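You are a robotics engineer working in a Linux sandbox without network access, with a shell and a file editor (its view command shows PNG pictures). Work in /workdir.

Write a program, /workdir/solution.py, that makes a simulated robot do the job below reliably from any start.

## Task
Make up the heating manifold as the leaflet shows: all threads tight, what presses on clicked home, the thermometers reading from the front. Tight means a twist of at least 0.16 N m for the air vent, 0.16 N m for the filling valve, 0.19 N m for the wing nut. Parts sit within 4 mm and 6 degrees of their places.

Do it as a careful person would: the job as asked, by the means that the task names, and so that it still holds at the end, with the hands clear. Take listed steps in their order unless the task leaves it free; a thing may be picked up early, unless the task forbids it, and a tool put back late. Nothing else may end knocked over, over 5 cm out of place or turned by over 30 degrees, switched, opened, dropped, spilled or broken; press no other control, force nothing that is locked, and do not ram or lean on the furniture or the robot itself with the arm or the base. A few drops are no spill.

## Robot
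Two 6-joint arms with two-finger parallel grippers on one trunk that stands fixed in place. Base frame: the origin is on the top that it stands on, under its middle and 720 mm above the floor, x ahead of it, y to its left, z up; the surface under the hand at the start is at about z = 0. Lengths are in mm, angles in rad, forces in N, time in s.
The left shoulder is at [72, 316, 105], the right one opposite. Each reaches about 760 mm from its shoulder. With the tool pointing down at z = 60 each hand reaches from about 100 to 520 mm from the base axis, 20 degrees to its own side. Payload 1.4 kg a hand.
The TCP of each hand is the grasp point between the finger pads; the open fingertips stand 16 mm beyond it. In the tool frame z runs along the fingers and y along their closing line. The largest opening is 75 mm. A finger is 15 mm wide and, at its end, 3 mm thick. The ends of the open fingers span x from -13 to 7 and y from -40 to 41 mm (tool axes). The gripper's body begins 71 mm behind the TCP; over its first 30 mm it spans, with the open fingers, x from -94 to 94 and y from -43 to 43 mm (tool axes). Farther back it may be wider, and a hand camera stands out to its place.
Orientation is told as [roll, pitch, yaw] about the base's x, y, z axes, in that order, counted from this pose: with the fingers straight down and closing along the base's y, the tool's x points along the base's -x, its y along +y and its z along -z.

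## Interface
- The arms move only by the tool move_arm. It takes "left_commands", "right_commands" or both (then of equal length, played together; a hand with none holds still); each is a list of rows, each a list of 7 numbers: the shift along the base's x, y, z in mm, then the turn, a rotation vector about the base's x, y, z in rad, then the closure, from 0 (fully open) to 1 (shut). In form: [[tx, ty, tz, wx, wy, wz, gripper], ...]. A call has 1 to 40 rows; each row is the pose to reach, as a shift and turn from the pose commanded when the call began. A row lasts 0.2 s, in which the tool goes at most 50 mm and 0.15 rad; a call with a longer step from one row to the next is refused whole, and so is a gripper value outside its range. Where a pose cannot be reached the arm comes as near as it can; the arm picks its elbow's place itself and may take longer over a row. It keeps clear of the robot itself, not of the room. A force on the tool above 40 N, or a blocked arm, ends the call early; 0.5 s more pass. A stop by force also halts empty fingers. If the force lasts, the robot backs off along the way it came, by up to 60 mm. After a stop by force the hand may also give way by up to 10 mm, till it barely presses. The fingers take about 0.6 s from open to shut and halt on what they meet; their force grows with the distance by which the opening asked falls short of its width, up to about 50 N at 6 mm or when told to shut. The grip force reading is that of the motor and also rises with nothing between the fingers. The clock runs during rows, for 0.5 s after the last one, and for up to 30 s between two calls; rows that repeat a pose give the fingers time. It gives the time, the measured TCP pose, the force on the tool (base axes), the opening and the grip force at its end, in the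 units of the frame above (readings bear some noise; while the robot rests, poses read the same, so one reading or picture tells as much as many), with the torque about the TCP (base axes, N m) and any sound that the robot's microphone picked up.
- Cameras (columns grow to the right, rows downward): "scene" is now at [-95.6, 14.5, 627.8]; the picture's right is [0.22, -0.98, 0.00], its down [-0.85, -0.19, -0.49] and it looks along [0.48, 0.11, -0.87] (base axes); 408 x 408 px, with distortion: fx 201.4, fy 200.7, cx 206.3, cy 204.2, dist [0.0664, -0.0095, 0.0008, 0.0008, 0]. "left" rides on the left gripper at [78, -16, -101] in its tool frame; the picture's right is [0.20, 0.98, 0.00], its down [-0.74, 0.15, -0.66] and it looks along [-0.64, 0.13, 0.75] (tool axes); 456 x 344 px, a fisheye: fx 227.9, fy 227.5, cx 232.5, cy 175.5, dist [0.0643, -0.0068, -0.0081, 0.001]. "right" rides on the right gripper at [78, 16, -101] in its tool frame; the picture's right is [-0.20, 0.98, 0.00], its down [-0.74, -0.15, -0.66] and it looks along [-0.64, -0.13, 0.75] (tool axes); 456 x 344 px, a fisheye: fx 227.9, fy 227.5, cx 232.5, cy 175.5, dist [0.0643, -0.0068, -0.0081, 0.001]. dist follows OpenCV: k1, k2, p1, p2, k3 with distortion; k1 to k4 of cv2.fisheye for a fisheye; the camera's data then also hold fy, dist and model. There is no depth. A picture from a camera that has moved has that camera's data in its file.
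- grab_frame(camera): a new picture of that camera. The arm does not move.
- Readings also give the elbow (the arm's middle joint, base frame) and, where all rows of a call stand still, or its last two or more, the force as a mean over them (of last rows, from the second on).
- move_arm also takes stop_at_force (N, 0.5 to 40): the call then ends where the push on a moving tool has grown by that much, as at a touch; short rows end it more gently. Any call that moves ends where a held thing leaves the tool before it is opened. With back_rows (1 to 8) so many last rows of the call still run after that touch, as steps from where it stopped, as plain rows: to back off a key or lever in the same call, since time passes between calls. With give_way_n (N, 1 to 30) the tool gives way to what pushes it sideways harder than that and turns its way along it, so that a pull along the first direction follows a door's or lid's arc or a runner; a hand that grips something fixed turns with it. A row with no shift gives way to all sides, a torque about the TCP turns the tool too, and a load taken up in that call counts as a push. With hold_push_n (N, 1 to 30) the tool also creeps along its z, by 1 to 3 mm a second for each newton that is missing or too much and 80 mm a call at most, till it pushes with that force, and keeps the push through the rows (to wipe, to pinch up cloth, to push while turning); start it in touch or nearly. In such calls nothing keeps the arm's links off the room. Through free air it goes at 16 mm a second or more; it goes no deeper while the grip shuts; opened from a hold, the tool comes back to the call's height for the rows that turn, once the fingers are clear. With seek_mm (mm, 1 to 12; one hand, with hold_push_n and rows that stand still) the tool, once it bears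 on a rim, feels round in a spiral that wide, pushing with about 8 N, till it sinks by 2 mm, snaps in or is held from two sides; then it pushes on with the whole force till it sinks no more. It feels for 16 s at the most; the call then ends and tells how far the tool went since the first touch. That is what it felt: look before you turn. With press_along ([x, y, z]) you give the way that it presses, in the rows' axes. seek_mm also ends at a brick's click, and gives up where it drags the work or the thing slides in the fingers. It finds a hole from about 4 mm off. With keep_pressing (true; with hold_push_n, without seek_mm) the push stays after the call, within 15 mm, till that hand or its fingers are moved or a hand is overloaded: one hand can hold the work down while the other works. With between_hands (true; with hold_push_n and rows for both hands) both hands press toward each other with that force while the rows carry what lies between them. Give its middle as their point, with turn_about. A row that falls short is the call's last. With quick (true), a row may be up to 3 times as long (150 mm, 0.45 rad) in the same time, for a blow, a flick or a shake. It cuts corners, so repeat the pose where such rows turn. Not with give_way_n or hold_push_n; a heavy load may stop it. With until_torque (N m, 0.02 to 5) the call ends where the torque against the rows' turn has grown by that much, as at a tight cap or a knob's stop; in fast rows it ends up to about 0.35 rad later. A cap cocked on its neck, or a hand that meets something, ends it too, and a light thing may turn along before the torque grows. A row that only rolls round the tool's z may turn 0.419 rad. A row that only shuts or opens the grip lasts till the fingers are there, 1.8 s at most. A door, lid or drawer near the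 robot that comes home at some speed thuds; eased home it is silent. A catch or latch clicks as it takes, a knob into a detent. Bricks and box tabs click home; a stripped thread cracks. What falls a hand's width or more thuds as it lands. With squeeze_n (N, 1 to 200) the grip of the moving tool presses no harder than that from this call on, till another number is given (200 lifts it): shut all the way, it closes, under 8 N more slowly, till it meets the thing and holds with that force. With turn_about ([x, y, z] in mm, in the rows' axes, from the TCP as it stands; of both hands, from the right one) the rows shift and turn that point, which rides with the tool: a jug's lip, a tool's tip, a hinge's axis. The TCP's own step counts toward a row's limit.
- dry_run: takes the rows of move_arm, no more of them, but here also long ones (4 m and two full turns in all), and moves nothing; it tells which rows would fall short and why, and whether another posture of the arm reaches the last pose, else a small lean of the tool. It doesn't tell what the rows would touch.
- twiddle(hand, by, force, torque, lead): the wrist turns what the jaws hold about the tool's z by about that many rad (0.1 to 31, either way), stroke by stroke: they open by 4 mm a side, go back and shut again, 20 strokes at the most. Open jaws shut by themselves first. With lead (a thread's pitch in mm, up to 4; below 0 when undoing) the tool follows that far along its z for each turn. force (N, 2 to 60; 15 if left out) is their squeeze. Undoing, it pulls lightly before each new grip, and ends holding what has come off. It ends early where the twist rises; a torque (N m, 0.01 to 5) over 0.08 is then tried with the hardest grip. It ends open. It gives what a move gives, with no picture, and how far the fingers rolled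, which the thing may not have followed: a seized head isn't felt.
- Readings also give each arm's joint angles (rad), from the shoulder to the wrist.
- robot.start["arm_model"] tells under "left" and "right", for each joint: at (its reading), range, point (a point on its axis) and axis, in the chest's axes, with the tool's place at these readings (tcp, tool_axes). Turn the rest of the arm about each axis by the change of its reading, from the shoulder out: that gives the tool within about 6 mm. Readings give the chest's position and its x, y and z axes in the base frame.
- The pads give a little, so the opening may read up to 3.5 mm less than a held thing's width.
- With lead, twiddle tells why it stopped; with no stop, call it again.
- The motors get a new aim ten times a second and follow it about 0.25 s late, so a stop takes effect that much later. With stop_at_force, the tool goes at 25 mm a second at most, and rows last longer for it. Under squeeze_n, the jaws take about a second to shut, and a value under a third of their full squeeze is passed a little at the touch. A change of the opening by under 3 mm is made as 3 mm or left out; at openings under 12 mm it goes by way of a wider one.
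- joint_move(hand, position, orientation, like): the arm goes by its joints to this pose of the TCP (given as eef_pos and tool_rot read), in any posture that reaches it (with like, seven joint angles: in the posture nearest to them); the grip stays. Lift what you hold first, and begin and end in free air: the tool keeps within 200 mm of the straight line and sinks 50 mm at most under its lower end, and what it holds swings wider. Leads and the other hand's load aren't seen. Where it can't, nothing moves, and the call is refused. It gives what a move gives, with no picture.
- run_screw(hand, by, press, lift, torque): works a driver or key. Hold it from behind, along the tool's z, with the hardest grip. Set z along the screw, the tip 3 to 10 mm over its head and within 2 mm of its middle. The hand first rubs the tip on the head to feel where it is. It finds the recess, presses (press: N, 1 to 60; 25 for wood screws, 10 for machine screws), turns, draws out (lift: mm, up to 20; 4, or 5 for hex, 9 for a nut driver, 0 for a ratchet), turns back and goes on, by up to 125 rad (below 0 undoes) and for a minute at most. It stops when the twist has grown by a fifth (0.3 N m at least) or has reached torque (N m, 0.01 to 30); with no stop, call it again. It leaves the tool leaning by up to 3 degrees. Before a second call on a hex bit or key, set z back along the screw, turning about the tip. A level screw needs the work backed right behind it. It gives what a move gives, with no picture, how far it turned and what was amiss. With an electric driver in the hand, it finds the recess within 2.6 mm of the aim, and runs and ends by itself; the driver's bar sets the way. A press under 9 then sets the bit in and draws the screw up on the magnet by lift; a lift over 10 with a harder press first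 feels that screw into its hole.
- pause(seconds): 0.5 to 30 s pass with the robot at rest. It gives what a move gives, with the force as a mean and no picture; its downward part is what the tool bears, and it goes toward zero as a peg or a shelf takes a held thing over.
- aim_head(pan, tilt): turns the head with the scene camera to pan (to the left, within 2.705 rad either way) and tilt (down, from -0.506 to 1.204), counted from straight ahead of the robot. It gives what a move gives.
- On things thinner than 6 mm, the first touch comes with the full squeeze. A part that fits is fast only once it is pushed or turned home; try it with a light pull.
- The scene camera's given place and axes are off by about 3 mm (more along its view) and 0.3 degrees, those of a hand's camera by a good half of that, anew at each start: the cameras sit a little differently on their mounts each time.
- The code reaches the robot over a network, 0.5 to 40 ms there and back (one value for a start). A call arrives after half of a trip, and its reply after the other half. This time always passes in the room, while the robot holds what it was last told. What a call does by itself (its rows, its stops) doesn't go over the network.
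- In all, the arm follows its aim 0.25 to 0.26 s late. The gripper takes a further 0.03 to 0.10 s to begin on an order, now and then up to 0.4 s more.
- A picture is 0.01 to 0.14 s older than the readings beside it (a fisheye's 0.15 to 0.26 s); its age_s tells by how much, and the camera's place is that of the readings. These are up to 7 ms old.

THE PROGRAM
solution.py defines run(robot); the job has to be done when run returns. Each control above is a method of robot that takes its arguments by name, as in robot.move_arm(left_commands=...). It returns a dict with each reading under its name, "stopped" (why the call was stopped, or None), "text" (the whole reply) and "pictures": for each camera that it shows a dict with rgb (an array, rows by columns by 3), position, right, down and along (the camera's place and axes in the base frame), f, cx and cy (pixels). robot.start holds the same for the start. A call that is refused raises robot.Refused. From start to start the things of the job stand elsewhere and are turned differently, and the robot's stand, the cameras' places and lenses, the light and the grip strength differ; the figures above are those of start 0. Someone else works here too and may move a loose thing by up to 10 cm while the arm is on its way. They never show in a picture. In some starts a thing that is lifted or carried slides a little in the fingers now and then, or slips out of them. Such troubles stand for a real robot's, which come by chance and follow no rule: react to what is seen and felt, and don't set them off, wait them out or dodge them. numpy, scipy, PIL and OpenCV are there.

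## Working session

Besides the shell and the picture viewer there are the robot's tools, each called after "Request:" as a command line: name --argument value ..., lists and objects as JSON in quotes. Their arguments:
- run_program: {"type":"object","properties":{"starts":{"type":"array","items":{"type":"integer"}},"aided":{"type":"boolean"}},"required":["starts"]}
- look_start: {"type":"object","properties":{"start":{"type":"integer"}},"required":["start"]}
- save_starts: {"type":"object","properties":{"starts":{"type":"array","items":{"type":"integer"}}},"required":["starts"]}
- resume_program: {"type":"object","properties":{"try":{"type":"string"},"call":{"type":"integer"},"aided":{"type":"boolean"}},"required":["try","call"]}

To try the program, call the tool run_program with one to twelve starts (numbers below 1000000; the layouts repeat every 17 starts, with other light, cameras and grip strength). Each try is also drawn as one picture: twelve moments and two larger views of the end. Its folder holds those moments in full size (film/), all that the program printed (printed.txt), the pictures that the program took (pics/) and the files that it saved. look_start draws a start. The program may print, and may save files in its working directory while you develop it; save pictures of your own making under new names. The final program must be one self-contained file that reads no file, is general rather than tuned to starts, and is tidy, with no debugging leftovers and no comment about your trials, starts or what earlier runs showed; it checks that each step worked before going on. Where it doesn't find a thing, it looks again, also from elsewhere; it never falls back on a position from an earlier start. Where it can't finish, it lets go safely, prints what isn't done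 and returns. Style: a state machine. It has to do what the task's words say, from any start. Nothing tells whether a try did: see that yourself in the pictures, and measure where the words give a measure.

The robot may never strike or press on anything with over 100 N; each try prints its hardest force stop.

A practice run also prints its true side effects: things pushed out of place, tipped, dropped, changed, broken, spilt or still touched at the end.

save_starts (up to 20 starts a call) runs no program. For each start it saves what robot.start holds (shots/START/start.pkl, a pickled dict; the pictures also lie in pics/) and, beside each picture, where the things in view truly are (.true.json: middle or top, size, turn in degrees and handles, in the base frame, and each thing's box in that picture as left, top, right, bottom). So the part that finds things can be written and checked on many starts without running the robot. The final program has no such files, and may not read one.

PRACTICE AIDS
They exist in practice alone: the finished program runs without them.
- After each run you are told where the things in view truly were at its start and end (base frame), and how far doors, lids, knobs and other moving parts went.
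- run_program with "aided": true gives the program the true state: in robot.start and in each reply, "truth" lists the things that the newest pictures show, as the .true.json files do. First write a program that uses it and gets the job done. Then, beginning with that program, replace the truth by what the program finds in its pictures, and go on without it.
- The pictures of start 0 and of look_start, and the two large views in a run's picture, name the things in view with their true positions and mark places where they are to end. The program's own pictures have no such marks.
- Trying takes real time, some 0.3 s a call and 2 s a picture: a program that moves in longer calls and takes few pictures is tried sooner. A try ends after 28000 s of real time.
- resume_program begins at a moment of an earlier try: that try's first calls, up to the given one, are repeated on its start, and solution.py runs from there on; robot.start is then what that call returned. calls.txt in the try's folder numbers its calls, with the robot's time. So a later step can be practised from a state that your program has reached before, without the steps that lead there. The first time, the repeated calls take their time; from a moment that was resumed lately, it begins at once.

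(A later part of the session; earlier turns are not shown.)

```bash
cd /workdir; cat src/k_join.py
```

```text
# -------------------------------------------------------------------------------------- joining parts

STROKE = np.array([spin(EZ, -0.1 * k) for k in range(45)])
STRAINED, TIGHT = 0.36, 0.6
SPOTS = np.array(list(itertools.product(np.arange(-4, 4.1, 0.4), repeat=2)))


def upright(T):
    return shift(*T[:3, 3]) @ spin(EZ, heading(T[:3, 0]))


class Joining(Handling):
    """Fitting parts to the manifold."""

    def __init__(self, robot):
        super().__init__(robot)
        self.built = None, None

    def manifold(self):
        """The shape of the plate with all that sits on it."""
        plate, mounted = self.room.plate, self.room.mounted()
        key = [part.pose.tobytes() for part in mounted]
        if key != self.built[0]:
            self.built = key, Shape([solid for body in [plate] + mounted
                                     for solid in moved(body.shape.solids, inverse(plate.pose) @ body.pose)], 4)
        return self.built[1]

    def shift_manifold(self, T):
        """Takes note that the plate lies at T."""
        step = shift(z=-T[2, 3]) @ upright(T) @ inverse(self.room.plate.pose)
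        log('   SHIFT', difference(step @ self.room.plate.pose, self.room.plate.pose))
        for body in [self.room.plate] + self.room.mounted():
            body.pose = step @ body.pose

    def find_manifold(self):
        """Looks with the head's camera whether the plate has been moved."""
        for arm in self.arms:
            self.park(arm)
        covered = any(part.kind.name == 'blue bar' for part in self.room.mounted())
        key = (-BAR_X, 140, BAR_Z + BLOCK_TOP) if covered else (-BAR_X, 60, PLATE_TOP)
        found = self.find_fixture(self.head_sweep(0.0, []), self.manifold(), key, BLUE, [15, 15, 2, 0.005, 0.005, 0.1],
                                  (5, 3, 2, 1.5), 0.55)
        if found is not None and length(difference(found.pose, self.room.plate.pose) / np.repeat([8, 0.04], 3)) > 1:
            self.shift_manifold(found.pose)

    def sight_place(self, picture, place):
        """Where the picture shows this place to be, in the frame of the arm's readings; None if it can't be made out."""
        room, arm = self.room, picture.arm
        hand = picture.hand + ([] if arm.load is None else [(arm.load.shape, inverse(arm.mount) @ arm.held)])
        others = hand + in_camera(picture, [body for body in room.bodies(room.plate) if body.place is None])
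        T = inverse(picture.pose) @ room.plate.pose
        starts = [T] + [T @ shift(*step) for step in np.vstack([np.eye(3), -np.eye(3)]) * 7]
        prior = information([5] * 3 + [0.015] * 3, lever=-T[:3, 3])
        fit = fit_widely(picture, self.manifold(), starts, prior, others, WIDE_SPANS, T, 0.7)
        off = difference(picture.pose @ fit.pose, room.plate.pose)
        log('   manifold sup', fit.support, 'n', fit.count, 'off', off)
        if fit.support < 0.45 or fit.count < 60:
            return None
        if fit.support > 0.6 and fit.count > 150 and (length(off[:2]) > 6 or abs(off[5]) > 0.025):
            self.shift_manifold(picture.pose @ fit.pose)
        if place.base is None:
            return picture.pose @ fit.pose @ place.local
        bar = place.base.part
        T = fit.pose @ inverse(room.plate.pose) @ bar.pose
        around = hand + [(body.shape, T @ inverse(bar.pose) @ body.pose) for body in room.bodies(bar)]
        prior = information([1.5, 1.5, 0.4, 0.002, 0.01, 0.006], T[:3, :3])
        fit = fit_edges(picture, bar.shape, T, prior, around, spans=(4, 2.5, 2))
        log('   base sup', fit.support, 'n', fit.count, 'off', difference(inverse(T) @ fit.pose, np.eye(4)))
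        return picture.pose @ (fit.pose if fit.support > 0.5 else T) @ place.local

    def sight_seat(self, arm, place, doubting=False):
        """Takes a picture and measures the load and its seat in it."""
        picture = arm.look()
        self.measure_hold(arm, picture, doubting)
        seen = self.sight_place(picture, place)
        if seen is None and place.seen is None:
            raise Unseen('the manifold cannot be made out')
        place.seen = place.seen if seen is None else seen @ place.turn
        place.sight = unit((place.seen - picture.pose)[:3, 3] * (1, 1, 0))
        log('   SEEN', difference(arm.tool() @ arm.held, place.seen), 'h', self.above(arm, place), 'view', heading(place.sight))

    @staticmethod
    def offset(arm, place):
        return (arm.tool() @ arm.held - place.seen)[:3, 3]

    def above(self, arm, place):
        """How far the load is above its seat, if it is right over it; what is seen too far off is also seen too low."""
        return self.offset(arm, place) @ (EZ + 0.75 * place.sight)

    def lodged(self, arm, place):
        """Whether the load was last seen to have entered its seat, rather than resting on the rim."""
        kind, offset = place.kind, self.offset(arm, place)
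        return (length(offset[:2]) < (5.5 if kind.weight > 1 else 9) and self.above(arm, place) < kind.lodged
                and offset[2] < kind.lodged + 2.7)

    def put_on(self, arm, place):
        """Brings the load over its seat and lowers it on; where it lands on the rim, it is rubbed in or aimed anew.

        Spots are counted along and across the line of sight. hope tells for each how likely the way in is there, and
        drift how far from its aim the load lands. The height of the rim tells how far the camera misjudges its distance.
        """
        kind, place.seen, place.turned = place.kind, None, 0.0
        place.turn = kind.turns[self.carry(arm, place.pose(self.room.plate) @ kind.turns, True, kind.entry + 22)]
        slack = np.array([0.5, 0.5, 2, 0.025, 0.025, 0.5 if len(kind.turns) > 2 else 0.012 if kind.dial else 0.008])
        hope, drift = (1 + (SPOTS ** 2).sum(1) / 6) ** -3, np.array([-kind.beyond, 0.0])

        def axes():
            return np.array([place.sight, np.cross(EZ, place.sight)])

        def over_rim():
            aside = (SPOTS[np.argmax(hope)] - drift) @ axes()
            return shift(*aside[:2], kind.entry - 1) @ place.seen @ inverse(arm.held)

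        def enters():
            foot = arm.held[:3, 3]
            if kind.entry < 10.5 or arm.lower(place.seen[2, 3] + kind.entry - 9, foot) < 4:
                arm.lower(place.seen[2, 3] - 2, foot)
            log('  lowered', difference(arm.tool() @ arm.held, place.seen), 'F', arm.push)
            self.sight_seat(arm, place)
            return self.lodged(arm, place) or kind.joint == 'press' and arm.snapped()

        self.sight_seat(arm, place)
        arm.approach(over_rim(), arm.held[:3, 3], slack, 9)
        for attempt in range(16 if kind.joint == 'screw' else 6):
            for look in range(3):
                self.sight_seat(arm, place, attempt % 3 == 2 and look == 0)
                start = arm.correction(over_rim(), arm.held[:3, 3], slack)[1]
                miss = arm.steer(over_rim(), arm.held[:3, 3], slack)
                log('  steered', miss, 'from', start, 'spot', SPOTS[np.argmax(hope)], 'drift', drift)
                if length(miss[:2]) < 1.2 and length(start[:2]) < 4:
                    break
            arm.heard = ''
            if enters():
                return
            offset = self.offset(arm, place)
            rim = offset[2] - kind.entry
            landing = axes() @ offset + (0.75 * rim * (abs(rim) < 4 and len(kind.rests) > 1), 0)
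            drift = np.clip(drift + np.clip(landing - SPOTS[np.argmax(hope)], -2.5, 2.5) * max(0.35, 0.7 - 0.15 * attempt), -4, 4)
            hope = hope * (1 - 0.6 * np.exp(-((SPOTS - landing) ** 2).sum(1) / 1.1))
            if length(landing) < 5 and kind.joint != 'screw':
                turn = 0.015 * (len(kind.turns) < 3 and not kind.dial)
                arm.scrub(arm.held[:3, 3], 2.0 + 0.3 * attempt, turn, heading(-landing @ axes()))
                if enters():
                    return
            arm.rise(max(kind.entry + 9 - self.offset(arm, place)[2], 6))
            arm.anchor()
        raise Trouble(f'the {kind.name} does not go onto its place')

    def press_home(self, arm, place):
        """Presses the load till it snaps. If it does not, it is to be put on anew, and then pressed a little harder."""
        if not arm.snapped():
            arm.bear_down(arm.held[:3, 3], min(27 + place.tries, 35))
            self.sight_seat(arm, place)
        if not arm.snapped():
            place.part.place = place.part = None
            place.tries += 1
            raise Trouble(f'the {place.kind.name} does not snap home')

    def strokes(self, arm, T, grips):
        """For a part at T and each grasp: the postures of a clockwise stroke, and how many of them can be reached."""
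        q = arm.joints((T @ STROKE)[None] @ grips[:, None])
        smooth = np.abs(np.diff(q, axis=1, prepend=q[:, :1])).max(2) < 0.4
        return q, np.cumprod((leeway(q) > 0.06) & (q[..., 2] > 0.5) & smooth, 1).sum(1)

    def clear_part(self, arm, part, q, opening):
        """How many of these postures, from the first on, leave the hand clear of all but the part."""
        return int(np.cumprod(self.room.clearance(arm, q, opening, part) > 1.5).sum())

    def stroke(self, arm, T, push, pace):
        """Turns the load, which stands at T, clockwise as far as the wrist goes, pace at a time, or till it is tight.

        Gives the angle, and whether it has come tight.
        """
        grip = inverse(T) @ arm.tool()
        (q,), (count,) = self.strokes(arm, T, grip[None])
        limit, point = 0.1 * (self.clear_part(arm, arm.load, q[:count], arm.width) - 1), apply(inverse(grip), 10 * EZ)
        angle, strained, rec = 0.0, 0, []
        while angle < limit and strained < 4 and not (strained > 1 and arm.twist > TIGHT):
            end = min(limit, angle + (0.04 if strained else pace))
            tools = np.array([T @ spin(EZ, -a) @ grip for a in np.linspace(angle, end, math.ceil((end - angle) / 0.11) + 1)])
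            q = arm.joints(tools)
            ways = np.tanh(np.diff(q, axis=0) / (0.04 * (end - angle) / (len(q) - 1)))
            arm.send([arm.aim_for(p, way) + arm.lead(p, -push * EZ, point) for p, way in zip(q[1:], ways)], rest=1)
            angle, lag = end, difference(arm.tool(), tools[-1])[5]
            strained = strained + 1 if arm.twist > STRAINED or lag > 0.06 else 0
            rec.append('%d/%d' % (lag * 1000, arm.twist * 100))
        log('   stroke', angle, 'of', limit, 'lag/M', ' '.join(rec), 'w', arm.width, arm.heard)
        tight = strained > 3 or strained > 1 and arm.twist > TIGHT
        arm.send([arm.aim_for(arm.q, 0)], rest=2)
        return angle, tight

    def turning_grasps(self, arm, part, T):
        """The grasps in which the arm can turn a part that stands at T, each with a merit, the best first."""
        kind, found = part.kind, []
        usable = np.nonzero(~kind.loose & (kind.grasps[:, 2, 2] < -0.85))[0]
        q, count = self.strokes(arm, T, kind.grasps[usable])
        flaw = (30 * (1 + kind.grasps[usable, 2, 2]) + 14 * (kind.widths[usable] < kind.widths[0])
                + 8 * np.ptp(q[:, :25, :3], axis=1).sum(1))
        for k in np.argsort(flaw - np.minimum(count, 38) + 100 * (count < 5))[:16]:
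            clear = self.clear_part(arm, part, q[k, :count[k]], kind.widths[usable[k]])
            if clear > 4:
                found.append((min(clear, 38) - flaw[k], usable[k]))
        return sorted(found, reverse=True)

    def turning_move(self, part):
        """The best way for either arm to take hold of a part that stands on its thread, or None."""
        kind, moves = part.kind, []
        for arm in self.arms:
            for merit, number in self.turning_grasps(arm, part, part.pose):
                tool, width = part.pose @ kind.grasps[number], kind.widths[number]
                cost, _, opening = self.planner.best_tool(arm, [tool], [0], part, width, [22, 14], True)
                if cost < np.inf:
                    cost += failure_cost(part, arm, tool[None])[0] - merit / 4
                    moves.append(Move(arm, part, number, opening, None, cost))
        return min(moves, key=lambda move: move.cost, default=None)

    def way_back(self, arm, T, opening):
        """A good grasp of the load, which stands at T, and the path on which the open hand turns back to it; or None."""
        part, old = arm.load, inverse(T) @ arm.tool()
        grasps = self.turning_grasps(arm, part, T)
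        for (merit, number), full in itertools.product(grasps, (0, 2 * pi)):
            grip = part.kind.grasps[number]
            back = (heading(grip[:3, 1]) - heading(old[:3, 1])) % (2 * pi) - full
            rest = difference(spin(EZ, -back) @ grip, old)
            path = arm.near_joints(np.array([shift(z=min(8, 60 * t)) @ T @ spin(EZ, t * back) @ nudged(old, t * rest)
                                             for t in np.linspace(0, 1, 14)[1:]]))
            steady = leeway(path).min() > 0 and np.abs(np.diff(np.r_[[arm.q], path], axis=0)).max() < 0.6
            if (merit > grasps[0][0] - 10 and steady and abs(path[-1] - arm.joints(T @ grip)).max() < 0.15
                    and self.clear_part(arm, part, np.r_[path, [arm.joints(T @ grip)]], opening) > len(path)):
                return number, path
        return None

    def wind_back(self, arm, T):
        """Lets go of the load, which stands at T, turns the hand back and takes hold again; says whether there is a way."""
        part, kind = arm.load, arm.load.kind
        opening = min(kind.size[:2].max() + 24, OPEN)
        way = self.way_back(arm, T, opening)
        if way is None:
            log('   NO WAY BACK', kind.name)
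            return False
        number, path = way
        arm.load, part.pose, tool = None, T, T @ kind.grasps[number]
        arm.grip(opening)
        arm.follow(path)
        arm.anchor()
        arm.steer(tool, PAD, GRASP_SLACK, 4)
        arm.lower(apply(tool, PAD)[2], PAD)
        arm.grip(0)
        log('   regrip tilt %.2f' % math.acos(-tool[2, 2]), difference(arm.tool(), tool), 'w', arm.width)
        if abs(arm.width - kind.widths[number] + 1) > 5:
            raise Trouble(f'the fingers did not close on the {kind.name} as they should')
        arm.load, arm.held = part, inverse(arm.tool()) @ T
        return True

    def screw_home(self, arm, place):
        """Turns the load, stroke by stroke, till it is tight or has to be taken anew; says whether it is tight."""
        def standing():
            T = upright(arm.tool() @ arm.held)
            return shift(*(place.seen - T)[:2, 3]) @ T

        first, tight = place.turned, False
        for _ in range(30):
            pace = 0.7 if self.above(arm, place) > 4 and place.threaded else 0.3 if place.kind.round else 0.2
            was_tight, (angle, tight) = tight, self.stroke(arm, standing(), 6 if place.turned < 6 else 2, pace)
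            self.sight_seat(arm, place)
            if not (place.threaded or self.lodged(arm, place)):
                place.part.place = place.part = None
                raise Trouble(f'the {place.kind.name} sits on the rim')
            place.turned += angle
            log('   turned', place.turned, 'above', self.above(arm, place), 'tight', tight)
            if tight and self.above(arm, place) < 3 + 2 * (was_tight and place.turned > 12):
                return True
            if place.turned > 70 or not self.wind_back(arm, standing()):
                break
        place.tries -= 0.9 * (first + 0.8 < place.turned < 50)
        return False

    def measure_seated(self, part, picture):
        """How a part that has been left on the manifold lies, relative to its place; None if it isn't made out there."""
        room, place = self.room, part.place
        seen = self.sight_place(picture, place)
        seen = inverse(picture.pose) @ (place.seen if seen is None else seen @ place.turn)
        to_camera = seen @ inverse(place.pose(room.plate) @ place.turn)
        others = picture.hand + [(body.shape, to_camera @ body.pose) for body in room.bodies(part)]
        starts = [to_camera @ shift(z=z) @ part.pose for z in (0, 4, place.kind.entry)]
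        fit = max((fit_widely(picture, part.shape, [T @ turn for T in starts], information([3, 3, 3, 0.05, 0.05, 0.05]), others,
                              (8, 5, 3, 2, 2), favour=1.6) for turn in part.kind.mix_ups), key=lambda fit: fit.count)
        T = inverse(picture.pose @ seen) @ dial_upright(part, picture, picture.pose @ fit.pose)
        log('   seated', part.kind.name, 'sup', fit.support, 'n', fit.count, 'off', difference(place.turn @ T, place.turn))
        expected = length((fit.pose - starts[0])[:3, 3]) < 7
        return T if fit.support > (0.4 if expected else 0.6) and fit.count > 10 else None
```

```bash
cd /workdir; cat src/g_room.py src/i_bench.py
```

```text
# ------------------------------------------------------------------------- what is known of the bench

HEAD_POST = np.array([(0.0, 0.0, 0.0), (-96.0, 14.0, 628.0)])
PARKED = np.array([-1.0, -0.15, 1.25, 1.1, pi / 2, 0.0])


class Body:
    """A thing on the bench. A part has a kind, and a place once it sits on the manifold.

    picture and fit tell how it was first seen, failures lists the hands and tool poses that didn't get hold of it,
    and stays are the poses in which it has been set down.
    """

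    def __init__(self, shape, T, kind=None, merit=0.0):
        self.shape, self.pose, self.kind, self.merit = shape, T, kind, merit
        self.place = self.picture = self.fit = None
        self.views, self.failures, self.stays = [], [], []

    @property
    def middle(self):
        return apply(self.pose, self.kind.middle)

    @property
    def rest(self):
        return min(self.kind.rests, key=lambda rest: abs(math.acos(rest[2, 2]) - angle_between(self.pose[:3, 2], EZ)))

    def overlaps(self, other):
        points = apply(inverse(self.pose) @ other.pose, other.kind.skin[0])
        return (self.shape.distance(points, 5.0) < 3).mean() > 0.22 or length(self.middle - other.middle) < 18

    def settled(self, eye, floor=0.0):
        """Its pose, levelled and slid along the line of sight from eye till it rests at the height floor."""
        axis = 0 if self.rest is self.kind.rests[0] else 2
        rest, ray = shift(z=floor) @ self.rest, self.middle - eye
        middle = apply(rest, self.kind.middle)
        yaw = heading(self.pose[:3, axis]) - heading(rest[:3, axis])
        return shift(*(eye + ray * (middle[2] - eye[2]) / ray[2])) @ spin(EZ, yaw) @ shift(*-middle) @ rest


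class Place:
    """Where a part of this kind goes, in this step of the leaflet: on the plate, or on the bar that has the place base.

    turn is the way round that the part is put, seen its seat as last seen, in the frame of an arm's readings, and
    sight the level direction in which the camera then looked at it. turned is how far the part has been screwed on.
    """

    def __init__(self, step, name, base, x, y, z, label=None):
        self.step, self.kind, self.base, self.local, self.label = step, KINDS[name], base, shift(x, y, z), label or name
        self.part, self.turn, self.seen, self.sight = None, np.eye(4), None, EX
        self.fast, self.done, self.tries, self.turned = False, False, 0, 0.0

    @property
    def threaded(self):
        return self.part is not None and self.turned > 2

    def pose(self, plate):
        if self.base is None:
            return plate.pose @ self.local
        return (self.base.part.pose if self.base.done else self.base.pose(plate)) @ self.local


def leaflet_places():
    """The places of all parts, in the leaflet's order."""
    red, blue = Place(3, 'red bar', None, BAR_X, 0, BAR_Z), Place(3, 'blue bar', None, -BAR_X, 0, BAR_Z)
    places = [Place(2, 'control unit', None, UNIT_X, 0, PLATE_TOP), red, blue]
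    for step, name, z in ((4, 'clamp', CLAMP_Z), (5, 'wing nut', CLAMP_Z + CLAMP_TOP)):
        places += [Place(step, name, None, 0, -side * STUD_Y, z, f'{hand} {name}') for hand, side in SIDE.items()]
    for step, name, bar in ((6, 'flow meter', red), (7, 'actuator', blue)):
        places += [Place(step, name, bar, 0, y, BAR_TOP, f'{name} {k + 1}') for k, y in enumerate(CIRCUITS)]
    ends = ((8, 'red thermometer', red, 1), (8, 'blue thermometer', blue, 1), (9, 'filling valve', blue, -1), (9, 'air vent', red, -1))
    return places + [Place(step, name, bar, 0, side * END_Y, BLOCK_TOP) for step, name, bar, side in ends]


def in_camera(picture, bodies):
    return [(body.shape, inverse(picture.pose) @ body.pose) for body in bodies]


def segment_distance(p, a, b):
    t = np.clip(((p - a) * (b - a)).sum(-1) / ((b - a) ** 2).sum(-1), 0, 1)
    return np.linalg.norm(p - a - t[..., None] * (b - a), axis=-1)


class Sweep:
    """A picture made ready for searching: a grid of rays, and which of them none of the bodies accounts for.

    Without bodies it only serves to measure.
    """

    def __init__(self, picture, bodies):
        self.picture, self.pitch = picture, 3 if picture.fisheye else 1
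        self.uv = np.stack(np.meshgrid(*[np.arange(0, n, self.pitch) for n in picture.size]), -1)
        self.open = picture.inside(self.uv)
        if bodies is not None:
            self.rays = picture.rays(self.uv.reshape(-1, 2))
            self.hide(picture.hand + in_camera(picture, bodies))

    def hide(self, bodies):
        index = np.nonzero(self.open.ravel())[0]
        self.open.ravel()[index[first_hit(bodies, self.rays[index])[1] >= 0]] = False

    def shows(self, uv):
        x, y = (np.clip(np.rint(uv[..., k] / self.pitch).astype(int), 0, self.open.shape[1 - k] - 1) for k in (0, 1))
        return self.open[y, x]

    def spots(self, colour, height, wanted, pitch):
        """Places on the bench where a point at this height would show in this colour."""
        picture = self.picture
        rays = self.rays[(self.open & (picture.suit(self.uv, colour) > 0.45)).ravel()] @ picture.pose[:3, :3].T
        rays = rays[rays[:, 2] < -0.35]
        p = picture.pose[:3, 3] + rays * (height - picture.pose[2, 3]) / rays[:, 2:]
        return np.unique(np.rint(p[wanted(p)] * (1, 1, 0) / pitch), axis=0) * pitch

    def scores(self, skin, T, spots):
        """For a shape at T above each spot: the area that shows in the right colours, and its share of all."""
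        picture, (point, normal, colour, area) = self.picture, skin
        point, normal, camera = apply(T, point), normal @ T[:3, :3].T, inverse(picture.pose)
        facing = unit(picture.pose[:3, 3] - spots) @ normal.T
        centre = apply(camera, spots).astype(np.float32)[:, None]
        uv, rim = (picture.pixels(centre + (p @ camera[:3, :3].T).astype(np.float32)) for p in (point, point + 5 * normal))
        front = np.maximum(facing, 0) * (colour != ANY)
        right = (front * self.shows(uv) * (2 * picture.suit(uv, colour) - 1)).sum(1)
        spill = ((np.abs(facing) < 0.3) * self.shows(rim) * picture.suit(rim, colour)).sum(1)
        return (right - 0.5 * spill) * area, right / (front.sum(1) + 1e-6)

    def guesses(self, skin, rest, key, colour, yaws, wanted, pitch=5.0, count=6, apart=20.0):
        """The likeliest poses of a shape that rests in this way, by colour alone; two headings for each place."""
        key = apply(rest, key)
        spots = self.spots(colour, key[2], wanted, pitch)
        if not len(spots):
            return []
        turns = [spin(EZ, yaw) @ shift(-key[0], -key[1]) @ rest for yaw in yaws]
        if len(spots) > 60 and len(turns) > 1:
            rough = [column[::4] for column in skin[:3]] + [skin[3]]
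            best = np.max([self.scores(rough, T, spots)[0] for T in turns], 0)
            spots = spots[np.argsort(-best)[:max(60, 25 * count)]]
        score, share = np.array([self.scores(skin, T, spots) for T in turns]).transpose(1, 0, 2)
        found = []
        for _ in range(count):
            turn, spot = np.unravel_index(np.argmax(score), score.shape)
            if score[turn, spot] <= 0:
                break
            near = np.linalg.norm(spots - spots[spot], axis=1) < apart
            other = np.where(np.outer(np.abs(wrap(yaws - yaws[turn])) > 1, near), score, -np.inf)
            pairs = [(turn, spot), np.unravel_index(np.argmax(other), score.shape)]
            pairs = pairs[:1 + (other.max() > 0.5 * score[turn, spot])]
            found += [shift(*spots[s]) @ turns[t] for t, s in pairs if share[t, s] > 0.12]
            score[:, near] = -np.inf
        return found

    def parts(self, kind, wanted, bodies, count=6, floor=0.0, pitch=5.0):
        """Parts of this kind that the picture may show, the most convincing first."""
        picture, found = self.picture, []
        others = picture.hand + in_camera(picture, bodies)
        for rest, (key, colour) in itertools.product(kind.rests, kind.keys):
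            span = pi if len(kind.turns) == 2 else 2 * pi
            yaws = np.arange(0, span, min(pi / 12, 12 / kind.size.max()))
            yaws = yaws[:1] if kind.round and rest is kind.rests[0] else yaws
            for T in self.guesses(kind.skin, shift(z=floor) @ rest, key, colour, yaws, wanted, pitch, count):
                part = self.measure(kind, T, others, spans=(7, 4, 2.5, 2) if picture.fisheye else (3, 2, 1.5))
                if part.merit > 0.12:
                    found.append(part)
        return sorted(found, key=lambda part: -part.merit)

    def measure(self, kind, T, others, spans):
        """The part fitted to the picture from the resting pose T on, with a merit from 0 to 1."""
        picture = self.picture
        roll = 0.2 if abs(T[2, 2]) < 0.5 else 0.01
        along = unit(np.cross(np.cross(EZ, T[:3, 2]), EZ)) if roll > 0.1 else EX
        axes = picture.pose[:3, :3].T @ np.array([along, np.cross(EZ, along), EZ]).T
        T = inverse(picture.pose) @ T
        prior = information([12, 12, 2.0, roll, 0.06 if len(kind.rests) > 2 else 0.015, 0.3], axes, T[:3, :3] @ kind.middle)
        fit = fit_edges(picture, kind.shape, T, prior, others, spans=spans)
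        T = kind.levelled(picture.pose @ fit.pose)
        spot = T[None, :3, 3] * (1, 1, 0)
        share = self.scores(kind.skin, shift(*-spot[0]) @ T, spot)[1][0]
        for patch in kind.patches:
            share *= 0.15 + 0.85 * ramp(self.scores(patch, shift(*-spot[0]) @ T, spot)[1][0], -0.7, -0.1)
        if CHROME in kind.shape.colour:
            share *= (ramp(share, 0.1, 0.55) * ramp(fit.bare, 0.2, 0.7) * min(1.0, fit.count / 36)) ** 2
        part = Body(kind.shape, T, kind, fit.support ** 2 * math.sqrt(max(share, 0)) * min(1.0, fit.count / 18))
        part.picture, part.fit = picture, fit
        return part


def colour_share(picture, kind, T, others):
    """How well what shows of a part at T (camera axes) suits its colours, and how much of it shows."""
    point, normal, colour, _ = kind.skin
    p = apply(T, point)
    front, uv = np.maximum(-(unit(p) * (normal @ T[:3, :3].T)).sum(1), 0) * (colour != ANY), picture.pixels(p)
    shown = front * picture.inside(uv) * (first_hit([(kind.shape, T)] + others, unit(p))[0] > np.linalg.norm(p, axis=1) - 1.5)
    return shown @ picture.suit(uv, colour) / (shown.sum() + 1e-6), shown.sum() / front.sum()


def dial_heading(picture, T):
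    """The pose of a thermometer, turned so that its x axis points to the top of the dial, and how clear that is."""
    r, a = np.meshgrid(np.arange(2, 16.1, 0.5), np.radians(np.arange(360)), indexing='ij')
    x, y = r * np.cos(a), r * np.sin(a)
    p = apply(inverse(picture.pose) @ T, np.stack([x, y, 0 * x + DIAL_TOP], -1))
    seen = first_hit(picture.hand, unit(p.reshape(-1, 3)))[0].reshape(r.shape) > np.linalg.norm(p, axis=-1)
    uv = picture.pixels(p)
    light = picture.colour_at(uv).min(-1)
    ink = np.clip(1 - light / np.median(light, 1, keepdims=True), 0, 0.5) * seen
    ticks = (r > 12.5) * (np.abs(wrap(a)) < 2.3) * np.exp(-(r * wrap(a, pi / 6)) ** 2)
    text = np.exp(-((x + 9) / 3.3) ** 4 - (y / 4.8) ** 4)
    needle = (r < 10.5) * np.exp(-(r * wrap(a - 1.49)) ** 2)
    marks = (2 * ticks + 0.5 * text + needle) * np.sqrt(r)
    marks, ink = (v - v.mean(1, keepdims=True) for v in (marks, ink * np.sqrt(r)))
    match = np.fft.irfft((np.fft.rfft(ink) * np.fft.rfft(marks).conj()).sum(0)) / (length(ink) * length(marks) + 1e-9)
    return T @ spin(EZ, np.radians(np.argmax(match))), float(match.max()) * (picture.inside(uv).mean() > 0.97)


class Room:
    """The plate, the leaflet, the parts and the two arms, and how much room they leave.

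    phantoms are parts that were thought to be seen but were not there on a closer look.
    """

    def __init__(self, arms):
        self.arms, self.parts, self.phantoms = arms, [], []
        self.plate = self.leaflet = None

    def bodies(self, without=None):
        carried = [arm.load for arm in self.arms]
        return [body for body in [self.plate, self.leaflet] + self.parts
                if body is not None and body is not without and body not in carried]

    def gap(self, points, without=None, reach=45.0, bench=True):
        """Distance of points from the bench and what stands on it."""
        gap = np.minimum(points[:, 2], reach) if bench else np.full(len(points), reach)
        for body in self.bodies(without):
            radius = length(body.shape.high - body.shape.low) / 2 + reach
            centre = apply(body.pose, (body.shape.high + body.shape.low) / 2)
            near = np.nonzero(((points - centre) ** 2).sum(1) < radius ** 2)[0]
            if len(near):
                gap[near] = np.minimum(gap[near], body.shape.distance(apply(inverse(body.pose), points[near]), reach))
        return gap

    def robot_gap(self, arm, points, centres):
        """Distance of points (n, m, 3) from the head's post, the arm's own base and upper arm, and the other arm."""
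        shoulder, elbow = centres[:, None, 0], centres[:, None, 1]
        limbs = [(*HEAD_POST, 48), (shoulder, elbow, 32), (shoulder, shoulder + EZ, 54)]
        for other in self.arms:
            limbs.append((arm_base(other.hand) * (1, 1, 0), arm_base(other.hand) * (1, 1, 0.75), 60 if other is arm else 50))
            if other is not arm:
                T, chain = other.tool(PARKED, links=True)
                chain = [*chain, T[:3, 3]]
                limbs += [(a, b, r) for a, b, r in zip(chain, chain[1:], (70, 55, 45, 125))]
        return np.min([segment_distance(points, a, b) - r for a, b, r in limbs], 0)

    def clearance(self, arm, q, opening, without=None, load=None, tips=0.0, most=19.0):
        """For each posture in q, the least gap between the arm, with its load (points, tool axes), and all else.

        tips is allowed in addition between the fingers and the bench top; gaps over most are not told apart.
        """
        if not len(q):
            return np.zeros(0)
        T, centres = arm.tool(q, links=True)
        balls = hand_balls(arm.hand, round(opening))
        if load is not None:
            balls = np.vstack([balls, np.c_[load, np.zeros(len(load))]])
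        points, radius = apply(T, balls[:, :3]), balls[:, 3]
        own = (self.robot_gap(arm, points, centres) - radius).min(1)
        if self.plate is not None:
            studs = apply(inverse(T) @ self.plate.pose, STUD_TIPS).reshape(-1, 3)
            gap = hand_shape(round(opening)).distance(studs, 65.0) - 4 - 5 * ramp(-studs[:, 2], 25, 45)
            own = np.minimum(own, gap.reshape(len(q), -1).min(1))
        t = np.array([0.3, 0.6, 1.0])[:, None]
        links = np.concatenate([centres[:, 1:2] + t * (centres[:, 2:3] - centres[:, 1:2]), centres[:, 3:]], 1)
        own = np.minimum(own, (segment_distance(links, *HEAD_POST) - 85).min(1))
        points, radius = np.concatenate([points, links], 1), np.r_[radius, np.full(4, 36.0)]
        gap = self.gap(points.reshape(-1, 3), without, most + 36).reshape(len(q), -1)
< truncated 8 characters >gap = np.where((gap == points[..., 2]) & (radius == 0), gap + tips, gap)
        return np.minimum(own, (gap - radius).min(1))

    def on_bench(self, p):
        """Which points lie where a loose part could be, within the arms' reach and before the leaflet."""
        flat = p[:, :2]
        reach = np.min([np.linalg.norm(flat - arm_base(hand)[:2], axis=1) for hand in SIDE], 0)
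        ok = (reach < 730) & (reach > 60) & (flat[:, 0] > 40) & (np.abs(flat[:, 1]) < 720)
        if self.leaflet is not None:
            local = apply(inverse(self.leaflet.pose), p)
            ok &= (local[:, 0] < 0) | (np.abs(local[:, 1]) > 211)
        return ok & (np.linalg.norm(flat, axis=1) > 60)

    def from_bars(self, p):
        """How far points lie outside the patch of bench that the two bars cover in the end."""
        local = apply(inverse(self.plate.pose), p)[..., :2] - (0, 9)
        return np.linalg.norm(np.maximum(np.abs(local) - (76, 191), 0), axis=-1)

    def floor(self, p):
        return PLATE_TOP * (self.plate.shape.distance(apply(inverse(self.plate.pose), p * (1, 1, 0))[None])[0] < 0.5)

    def loose(self, kind=None):
        return [part for part in self.parts if part.place is None and kind in (None, part.kind)]

    def mounted(self):
        return [part for part in self.bodies() if part.place is not None]

    def doubted(self, part):
        return any(other.kind is part.kind and length(other.middle - part.middle) < 30 for other in self.phantoms)

    def add(self, found):
        """Takes in newly seen parts; of two that claim the same room, the more convincing one stays."""
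        for part in found:
            at_foot = part.kind.weight < 1 and min(length((part.middle - arm_base(hand))[:2]) for hand in SIDE) < 98
            part.merit *= 0.4 if at_foot or self.doubted(part) else 1
            rivals = [other for other in self.parts if other.overlaps(part) or part.overlaps(other)]
            twin = next((other for other in rivals if other.kind is part.kind and other.rest is part.rest), part)
            part.views = twin.views
            if part.merit > 0.6 and part.kind.size.max() < 120 and all(view is not part.picture for view, _ in part.views):
                part.views.append((part.picture, apply(part.fit.pose, part.kind.middle)))
            if all(other.place is None and other.merit < part.merit for other in rivals):
                self.parts = [other for other in self.parts if other not in rivals] + [part]

    def keep_best(self):
        """Forgets unconvincing parts of each kind of which too many were seen."""
        ranked = sorted(self.parts, key=lambda part: (part.place is None, -part.merit))
        self.parts = [part for kind in KINDS.values() for rank, part in enumerate(p for p in ranked if p.kind is kind)
                      if rank < kind.count or part.merit > 0.4]


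# ------------------------------------------------------------------------------------ looking about

BARS, CONVINCING = ('red bar', 'blue bar'), 0.45


class Bench:
    """Getting to know the bench: where the plate, the leaflet and the parts are, and how the arms' readings err."""

    def __init__(self, robot):
        self.robot = robot
        self.arms = [Arm(robot, hand) for hand in SIDE]
        self.room = Room(self.arms)
        self.planner, self.calibration = Planner(self.room), Calibration(self.arms)
        self.plate = Shape(plate_solids(), 4)
        self.sample, self.calibrated, self.trail = {}, False, -500 * EX

    def travel(self, arm, goal, opening=None, beyond=()):
        """Takes the arm to a posture by a clear path."""
        for other in self.arms:
            if other is not arm and np.abs(other.q - PARKED).max() > 0.2:
                self.park(other)
        self.come_free(arm)
        width = max(arm.opening if opening is None else opening, arm.width * bool(arm.load))
        path = self.planner.route(arm, goal, width, beyond)
        if path is None:
            raise NoWay(f'the {arm.hand} arm has no clear way')
        arm.follow(path, opening, halt=2)
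        arm.anchor()

    def come_free(self, arm):
        """Lifts the hand out from between things."""
        if arm.adrift:
            arm.anchor()
        for _ in range(2):
            if self.room.clearance(arm, arm.q[None], arm.width, load=load_points(arm))[0] < 2 and arm.tool()[2, 3] < 200:
                arm.rise(22)

    def hover(self, arm, T, height, opening=None):
        """Takes the tool to this height over T; a place that can't be come at is barred from further plans."""
        q = arm.joints(T)
        try:
            self.travel(arm, arm.raised(q, [height])[0], opening, [q])
        except Trouble:
            self.planner.barred.append((arm, q))
            raise

    def park(self, arm):
        self.come_free(arm)
        path = self.planner.route(arm, PARKED, arm.width)
        arm.follow(path or self.way_up(arm) + [PARKED], rest=0, halt=2)

    @staticmethod
    def way_up(arm):
        """A way straight up and back from wherever the arm is, to above everything."""
        path = list(column(arm, arm.tool(), [40, 90]))
        return path + [np.r_[path[-1][0], PARKED[1:5], path[-1][5]]]

    def clear_the_view(self):
        for arm in self.arms:
            arm.anchor()
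            arm.follow(self.way_up(arm) + [PARKED], OPEN, rest=0)

    def head_sweep(self, pan, bodies):
        self.robot.aim_head(pan=pan, tilt=1.0)
        self.robot.pause(seconds=0.5)
        return Sweep(Picture(self.robot.grab_frame(camera='scene')['pictures']['scene']), bodies)

    def find_fixture(self, sweep, shape, key, colour, spread, spans, support=0.7):
        camera, yaws = inverse(sweep.picture.pose), np.arange(-0.4, 0.41, 0.05)
        guesses = sweep.guesses(shape.skin(600), np.eye(4), key, colour, yaws, self.room.on_bench, 8, 4, 30)
        fits = [fit_edges(sweep.picture, shape, camera @ T, information(spread, camera[:3, :3]), spans=spans) for T in guesses]
        fit = max(fits, key=lambda fit: fit.support * fit.count, default=None)
        if fit is None or fit.support < support:
            return None
        T = sweep.picture.pose @ fit.pose
        return Body(shape, shift(*T[:2, 3]) @ spin(EZ, heading(T[:3, 0])))

    def find_fixtures(self):
        """Finds the plate, the leaflet and the bars with the head's camera."""
        room = self.room
        for pan in (0.0, 0.5, -0.5, 0.25, -0.25):
            sweep = self.head_sweep(pan, room.bodies())
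            room.plate = room.plate or self.find_fixture(sweep, self.plate, (-BAR_X, 60, PLATE_TOP), BLUE,
                                                         [15, 15, 2, 0.005, 0.005, 0.1], (5, 3, 2, 1.5))
            room.leaflet = room.leaflet or self.find_fixture(sweep, LEAFLET, (10, 0, 17), WHITE,
                                                             [25, 25, 2, 0.005, 0.02, 0.1], (10, 7, 5, 3, 2))
            if room.plate and room.leaflet:
                sweep.hide(in_camera(sweep.picture, room.bodies()))
                for kind in self.missing(BARS, 0.2):
                    room.add(sweep.parts(kind, room.on_bench, room.bodies(), 2)[:1])
                if not self.missing(BARS, 0.2):
                    return
        if not (room.plate and room.leaflet):
            raise Trouble('the plate or the leaflet is not to be seen')

    def missing(self, names=KINDS, merit=0.35):
        return [KINDS[name] for name in names
                if sum(part.kind.name == name and part.merit > merit for part in self.room.parts) < KINDS[name].count]

    def tour(self, arm, postures):
        """Pictures from these postures, taken in a short round; those that can't be reached are left out."""
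        postures = list(postures)
        while postures:
            k = int(np.argmin([(np.abs(q - arm.q) * (2.5, 2, 2, 1, 1, 1)).max() for q in postures]))
            try:
                self.travel(arm, postures.pop(k), OPEN)
            except Trouble:
                continue
            yield arm.look()

    def free_views(self, arm, postures):
        return self.room.clearance(arm, postures, OPEN) > 18

    def calibrate(self, arm):
        """Looks at the plate from several sides and fits the error of the arm's readings to what is seen."""
        room, pictures, found = self.room, [], 0
        self.sample[arm] = arm.look()
        points = apply(room.plate.pose, [(x, y, PLATE_TOP) for x in (-70, 0, 70) for y in (-110, 0, 110)])
        postures, sight = self.planner.viewpoints(arm, self.sample[arm], points)
        postures = postures[np.argsort(-sight.sum(1))[:160]]
        weights = np.array([2, 2, 2, 1, 1, 0.7])
        for picture in self.tour(arm, spread_out(postures[self.free_views(arm, postures)] * weights, 7) / weights):
            pictures.append(picture)
            found += self.sight_plate(picture, wide=found < 3)
        if found < 3:
            raise Trouble(f'the {arm.hand} camera does not make out the plate')
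        arm.find_mount(pictures)
        self.recalibrate()
        return pictures

    def sight_plate(self, picture, wide):
        """Adds a sighting of the plate to the calibration; wide allows for a camera pose that is still rough."""
        room = self.room
        picture.update()
        T = inverse(picture.pose) @ room.plate.pose
        starts = [spin(axis, 0.06) @ T for axis in (EX, -EX, EY, -EY)] * wide + [T]
        others = picture.hand + in_camera(picture, room.bodies(room.plate)) * (not wide)
        fits = [fit_edges(picture, self.plate, S, information([20] * 3 + [0.1] * 3), others, anchor=T,
                          spans=(20, 14, 10, 6, 4, 2.5, 2)) for S in starts]
        fit = max(fits, key=lambda fit: fit.count)
        if fit.support < 0.7 or fit.count < 120:
            return False
        self.calibration.sightings.append((picture, fit))
        self.recalibrate()
        return True

    def recalibrate(self):
        """Refits the arms' errors to all that they have seen before the work began, and moves the parts to suit."""
        if not self.calibrated:
            self.calibration.landmarks = [(apply(part.rest, part.kind.middle)[2], part.views)
                                          for part in self.room.parts if len(part.views) > 1]
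            self.calibration.solve(self.room.plate.pose)
        for part in self.room.parts:
            if part.picture is not None and part.picture.arm is not None:
                part.picture.update()
                part.pose = part.picture.pose @ part.fit.pose
                part.pose = part.settled(part.picture.pose[:3, 3], self.room.floor(part.middle))

    def cells(self, on_plate=False):
        """A grid of points over the part of the bench on which loose parts may lie, or over the plate."""
        p = np.array([(x, y, 15.0) for x in range(90, 760, 40) for y in range(-700, 701, 40)])
        near = self.room.plate.shape.distance(apply(inverse(self.room.plate.pose), p)) < 12
        return p[self.room.on_bench(p) & (near == on_plate)]

    def scan(self, arm, points, most=9):
        """Pictures of those of the points that are on the arm's side, from as few postures as will do."""
        points = points[points[:, 1] * SIDE[arm.hand] < 30]
        if not len(points):
            return
        postures, sight = self.planner.viewpoints(arm, self.sample[arm], points)
        sight *= self.planner.random.uniform(0.8, 1, (len(sight), 1))
        chosen, seen = [], np.zeros(len(points))
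        while len(chosen) < most:
            gain = np.maximum(sight - seen, 0).sum(1)
            k = int(np.argmax(gain))
            if gain[k] < max(0.3, 0.012 * len(points)):
                break
            if self.free_views(arm, postures[k:k + 1])[0]:
                chosen.append(postures[k])
                seen = np.maximum(seen, np.minimum(1.4 * sight[k], 1))
            sight[k] = 0
        yield from self.tour(arm, chosen)

    def take_in(self, picture, kinds, on_plate=False):
        """Adds the parts of these kinds that the picture shows to what is known.

        Once the bench has been surveyed, only what no convincing part accounts for is searched. What is seen near the
        trail of a lost part gets the benefit of the doubt.
        """
        picture.update()
        room, eye = self.room, picture.pose[:3, 3]
        fixed = [body for body in room.bodies() if body.kind not in kinds or body.place is not None
                 or self.calibrated and body.merit > CONVINCING]
        sweep = Sweep(picture, [body for body in fixed if not (on_plate and body is room.plate)])
        for kind in kinds:
            found = sweep.parts(kind, lambda p: room.on_bench(p) & (np.linalg.norm(p - eye, axis=1) < 450), fixed,
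                                kind.count + 1 + 4 * self.calibrated, PLATE_TOP * on_plate)
            for part in found:
                part.merit += 0.2 * ramp(-length((part.middle - self.trail)[:2]), -150, -60) * (part.merit < CONVINCING)
            room.add(found)
            sure = [part for part in found if part.merit > CONVINCING and part in room.parts]
            fixed = fixed + sure
            sweep.hide(in_camera(picture, sure))
        self.recalibrate()

    def take_stock(self):
        """Finds everything on the bench, and looks again for what is missing."""
        kinds, pictures = list(KINDS.values()), []
        self.clear_the_view()
        self.find_fixtures()
        for arm in self.arms:
            for picture in itertools.chain(self.calibrate(arm), self.scan(arm, self.cells())):
                self.take_in(picture, kinds)
                pictures.append(picture)
        self.calibrated = True
        for picture in pictures:
            self.take_in(picture, self.missing(merit=0.62))
        for arm in 2 * self.arms[::-1]:
            self.room.keep_best()
            log('missing', [kind.name for kind in self.missing()])
            self.seek(arm, self.cells(), self.missing(), lambda: not self.missing())
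        self.room.keep_best()

    def seek(self, arm, points, kinds, enough, on_plate=False):
        """Looks over these points for parts of these kinds, till enough are found."""
        for picture in () if enough() else self.scan(arm, points):
            self.take_in(picture, kinds, on_plate)
            if enough():
                return

    def look_for(self, kind, near):
        """Seeks a loose part: first round the point near, then all over the bench, and last on the plate."""
        def found():
            return any(part.merit > 0.33 for part in self.room.loose(kind))

        cells = self.cells()
        arms = sorted(self.arms, key=lambda arm: length(arm_base(arm.hand) - near))
        for points, on_plate in ((cells[np.linalg.norm(cells - near, axis=1) < 170], False), (cells, False),
                                 (self.cells(True), True)):
            for arm in arms:
                self.seek(arm, points, [kind], found, on_plate)
        self.room.keep_best()
```

```bash
cd /workdir; cat dev/p2.py dev/pv.py dev/nuts.py dev/st.sh dev/ed.py; nproc; free -g
```

```text
"""p2.py RUN ST N label : the planner's steps in the state logged at picture N"""
from pv import *
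r,st,n,label=sys.argv[1],int(sys.argv[2]),int(sys.argv[3]),sys.argv[4]
P=[p for p in pics(r,st) if p['n']>=n and p['state']]
b,arm,pic=job_at(P[0],st=st)
for a in b.arms: a.q=PARKED.copy()
place=next(p for p in b.places if p.label==label)
cw=Planner.cheapest_way;last={}
def spy(kind,poses,visits,tolls,mounts,least):
    t,s=cw(kind,poses,visits,tolls,mounts,least);last.update(t=t,s=s,poses=poses,visits=visits,tolls=tolls,mounts=mounts);last['n']=last.get('n',0)+1;return t,s
Planner.cheapest_way=staticmethod(spy)
for part in b.room.loose(place.kind):
    t0=time.time();last.clear();m=b.planner.plan(part,place.pose(b.room.plate))
    print(part.kind.name,part.middle.round(),'yaw %.2f lean %.2f'%(heading(part.pose[:3,0]),angle_between(part.pose[:3,2],EZ)),'cost',m and round(m.cost,2),'iters',last['n'],'%.0fs'%(time.time()-t0))
    if m:
        for a,p,f in last['s']:
            T=last['poses'][p] if p>=0 else place.pose(b.room.plate);G=part.kind.grasps[part.kind.first[f]]
            print('   ',b.arms[a].hand,p,T[:3,3].round(),'yaw %.2f lean %.2f'%(heading(T[:3,0]),angle_between(T[:3,2],EZ)),'fam',f,'w',part.kind.widths[part.kind.first[f]],'L'*int(part.kind.loose[part.kind.first[f]]),'tilt %.2f'%angle_between((T@G)[:3,2],-EZ),'c %.2f'%(last['visits'][a,p,f] if p>=0 else last['mounts'][a,f]),'toll %.2f'%last['tolls'][p] if p>0 else '', 'q',b.arms[a].joints(T@G).round(2) if not part.kind.alike else '')
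"""helpers to read a run's logged pictures"""
from tk import *
def records(f):
    f=open(f,'rb');out=[]
    while True:
        try: out.append(pickle.load(f))
        except Exception: return out
def rundir(r,st): return f'/workdir/v/f{st}' if r=='f' else f'/workdir/runs/{int(r):03d}_start{st}'
def pics(r,st): return records(rundir(r,st)+'/pics.pkl')
def calls(r,st): return records(rundir(r,st)+'/calls.pkl')
def picture(rec):
    d=dict(rec['data']);d['rgb']=cv2.imdecode(d['rgb'],1)[...,::-1];p=Picture(d);p.pose=rec['pose'];p.hand=[(hand_shape(round(rec['width'])),inverse(rec['mount']))];return p
PLATE=Shape(plate_solids(),4)
def bodies_of(state,parts=True):
    B=[Body(PLATE,state['plate']),Body(LEAFLET,state['leaflet'])]
    for n,T,m,place,held in state['parts'] if parts else []:
        if not held: b=Body(KINDS[n].shape,T,KINDS[n],m);b.place=place;B.append(b)
    return B
def shown(rec,state=None,s=1,crop=None):
    p=picture(rec);items=in_camera(p,bodies_of(state or rec['state']))
    if rec['load']: items=[(KINDS[rec['load']].shape,inverse(rec['mount'])@rec['held'])]+items
    return overlay(p,items,s,crop,others=p.hand,allv=True)
def job_at(rec,state=None,st=0):
    """a Job in the state logged with this picture, and the picture"""
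    L=state or rec['state'];s0=pickle.load(open(f'/workdir/shots/{st%17}/start.pkl','rb'));b=Job(type('R',(),dict(start=s0,Refused=KeyError)));room=b.room
    room.plate=Body(b.plate,L['plate']);room.leaflet=Body(LEAFLET,L['leaflet']);room.parts=[]
    for a,e in zip(b.arms,L['arms']): a.error,a.mount,a.sense,a.q=e;a.would_pass=lambda p:True
    arm=next(a for a in b.arms if a.hand==rec['hand']);arm.width=rec['width']
    for n,T,m,pl,h in L['parts']:
        p=Body(KINDS[n].shape,T,KINDS[n],m);room.parts.append(p)
        if pl: p.place=next(x for x in b.places if x.label==pl);p.place.part=p;p.place.done=pl!=L['place']
        if h: arm.load,arm.held=p,rec['held']
    b.place=next((x for x in b.places if x.label==L['place']),None)
    pic=picture(rec);pic.arm=arm;pic.q=rec['q'];return b,arm,pic
def from_checkpoint(r,st,n):
    import io,zlib
    class U(pickle.Unpickler):
        def find_class(s,m,n): return globals()[n] if n in globals() and m!='builtins' and not m.startswith('numpy') else super().find_class(m,n)
        def persistent_load(s,i):
            t,v=i
            return globals()[v] if t=='g' else KINDS[v] if t=='k' else KINDS[v].shape if t=='s' else None
    b,n=U(io.BytesIO(zlib.decompress(open(rundir(r,st)+'/ck_%04d.bin'%n,'rb').read()))).load();b.planner=Planner(b.room)
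    for a in b.arms: a.would_pass=lambda p:True
    return b
"""nuts.py RUN [kind] : compact story of the handling of one kind"""
import re,sys,glob
kind=sys.argv[2] if len(sys.argv)>2 else 'wing nut'
for f in sorted(glob.glob('/workdir/runs/%03d_start*/log.txt'%int(sys.argv[1]))):
    out=[];on=False;land=0
    for l in open(f):
        n=l.split()[1] if len(l.split())>1 else ''
        m=re.search(r' (PLAN|CLEAR) (.*?) \[ *(\S+) +(\S+) +(\S+)\]',l)
        if m: on=kind in m.group(2);z=m.group(5);arm=re.search(r'(left|right) cost',l)
        if not on: continue
        if ' lowered ' in l: land+=1;continue
        t=None
        if 'NO PLAN' in l: t='NP'
        elif m and 'CLEAR' in l: t='C'
        elif '  grip ' in l: g=re.search(r'width (\S+) of (\S+) loose (\S)',l);t='%s%s%s:%.0f/%s'%(arm.group(1)[0] if arm else '',n,'L'*(g.group(3)=='T'),float(g.group(1)),g.group(2))
        elif 'set down' in l and 'lean' in l: t='v%.1f'%float(l.split()[-1])
        elif 'TROUBLE' in l: t=next((v for k,v in {'left the tool':'SLIP','slipped':'SLIP','not where':'gone','otherwise':'oth','get down':'blk','not close':'X','no room to turn':'NRT','no room to set':'NRS','clear way':'NW','onto its':'NO','rim':'RIM','made out':'UNS'}.items() if k in l),'T?')
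        elif 'DONE' in l: t='DONE|'
        elif 'STATE fasten' in l: t='on'
        if t: out+=['%dx'%land]*(land>0)+[t];land=0
    print(f.split('start')[1][:-8],' '.join(out)[:int(sys.argv[3]) if len(sys.argv)>3 else 420])
#!/bin/bash
# st.sh RUN ST 'from-regex' 'to-regex' : short story of a stretch of a run
f=$(printf "../runs/%03d_start%d/log.txt" $1 $2)
awk -v a="$3" -v z="$4" '$0~a{on=1} on&&$0~z{exit} on' $f | grep -E "PLAN|TROUBLE|grip |blocked|set down|LOST|seated|DONE|turned|CLEAR|SHIFT|remeasure ${K:-XX}|${X:-XXX}" | sed -E 's/ +/ /g; s/ off \[[^]]*\]//; s/ miss \[[^]]*\]//; s/loose False//; s/\(stopped in row.*left the tool.*/SLIP/; s/np.float64//g; s/(cost [0-9]+\.[0-9])[0-9]*/\1/; s/ hidden False//; s/array//g' | cut -c1-${W:-130}
def sub(f,a,b,n=1):
    f=f if '/' in f else next(p for p in __import__('glob').glob('/workdir/src/*.py') if p.split('/')[-1].startswith(f))
    s=open(f).read(); assert s.count(a)>=1,(f,a); assert n!=1 or s.count(a)==1,('twice',f,a); open(f,'w').write(s.replace(a,b))
def between(f,a,b,new):
    """replace from the start of a up to (not including) b"""
    f=f if '/' in f else next(p for p in __import__('glob').glob('/workdir/src/*.py') if p.split('/')[-1].startswith(f))
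    s=open(f).read(); i=s.index(a); j=s.index(b,i+1) if b else len(s); open(f,'w').write(s[:i]+new+s[j:])
2
               total        used        free      shared  buff/cache   available
Mem:               3           0           3           0           0           3
Swap:              0           0           0
```

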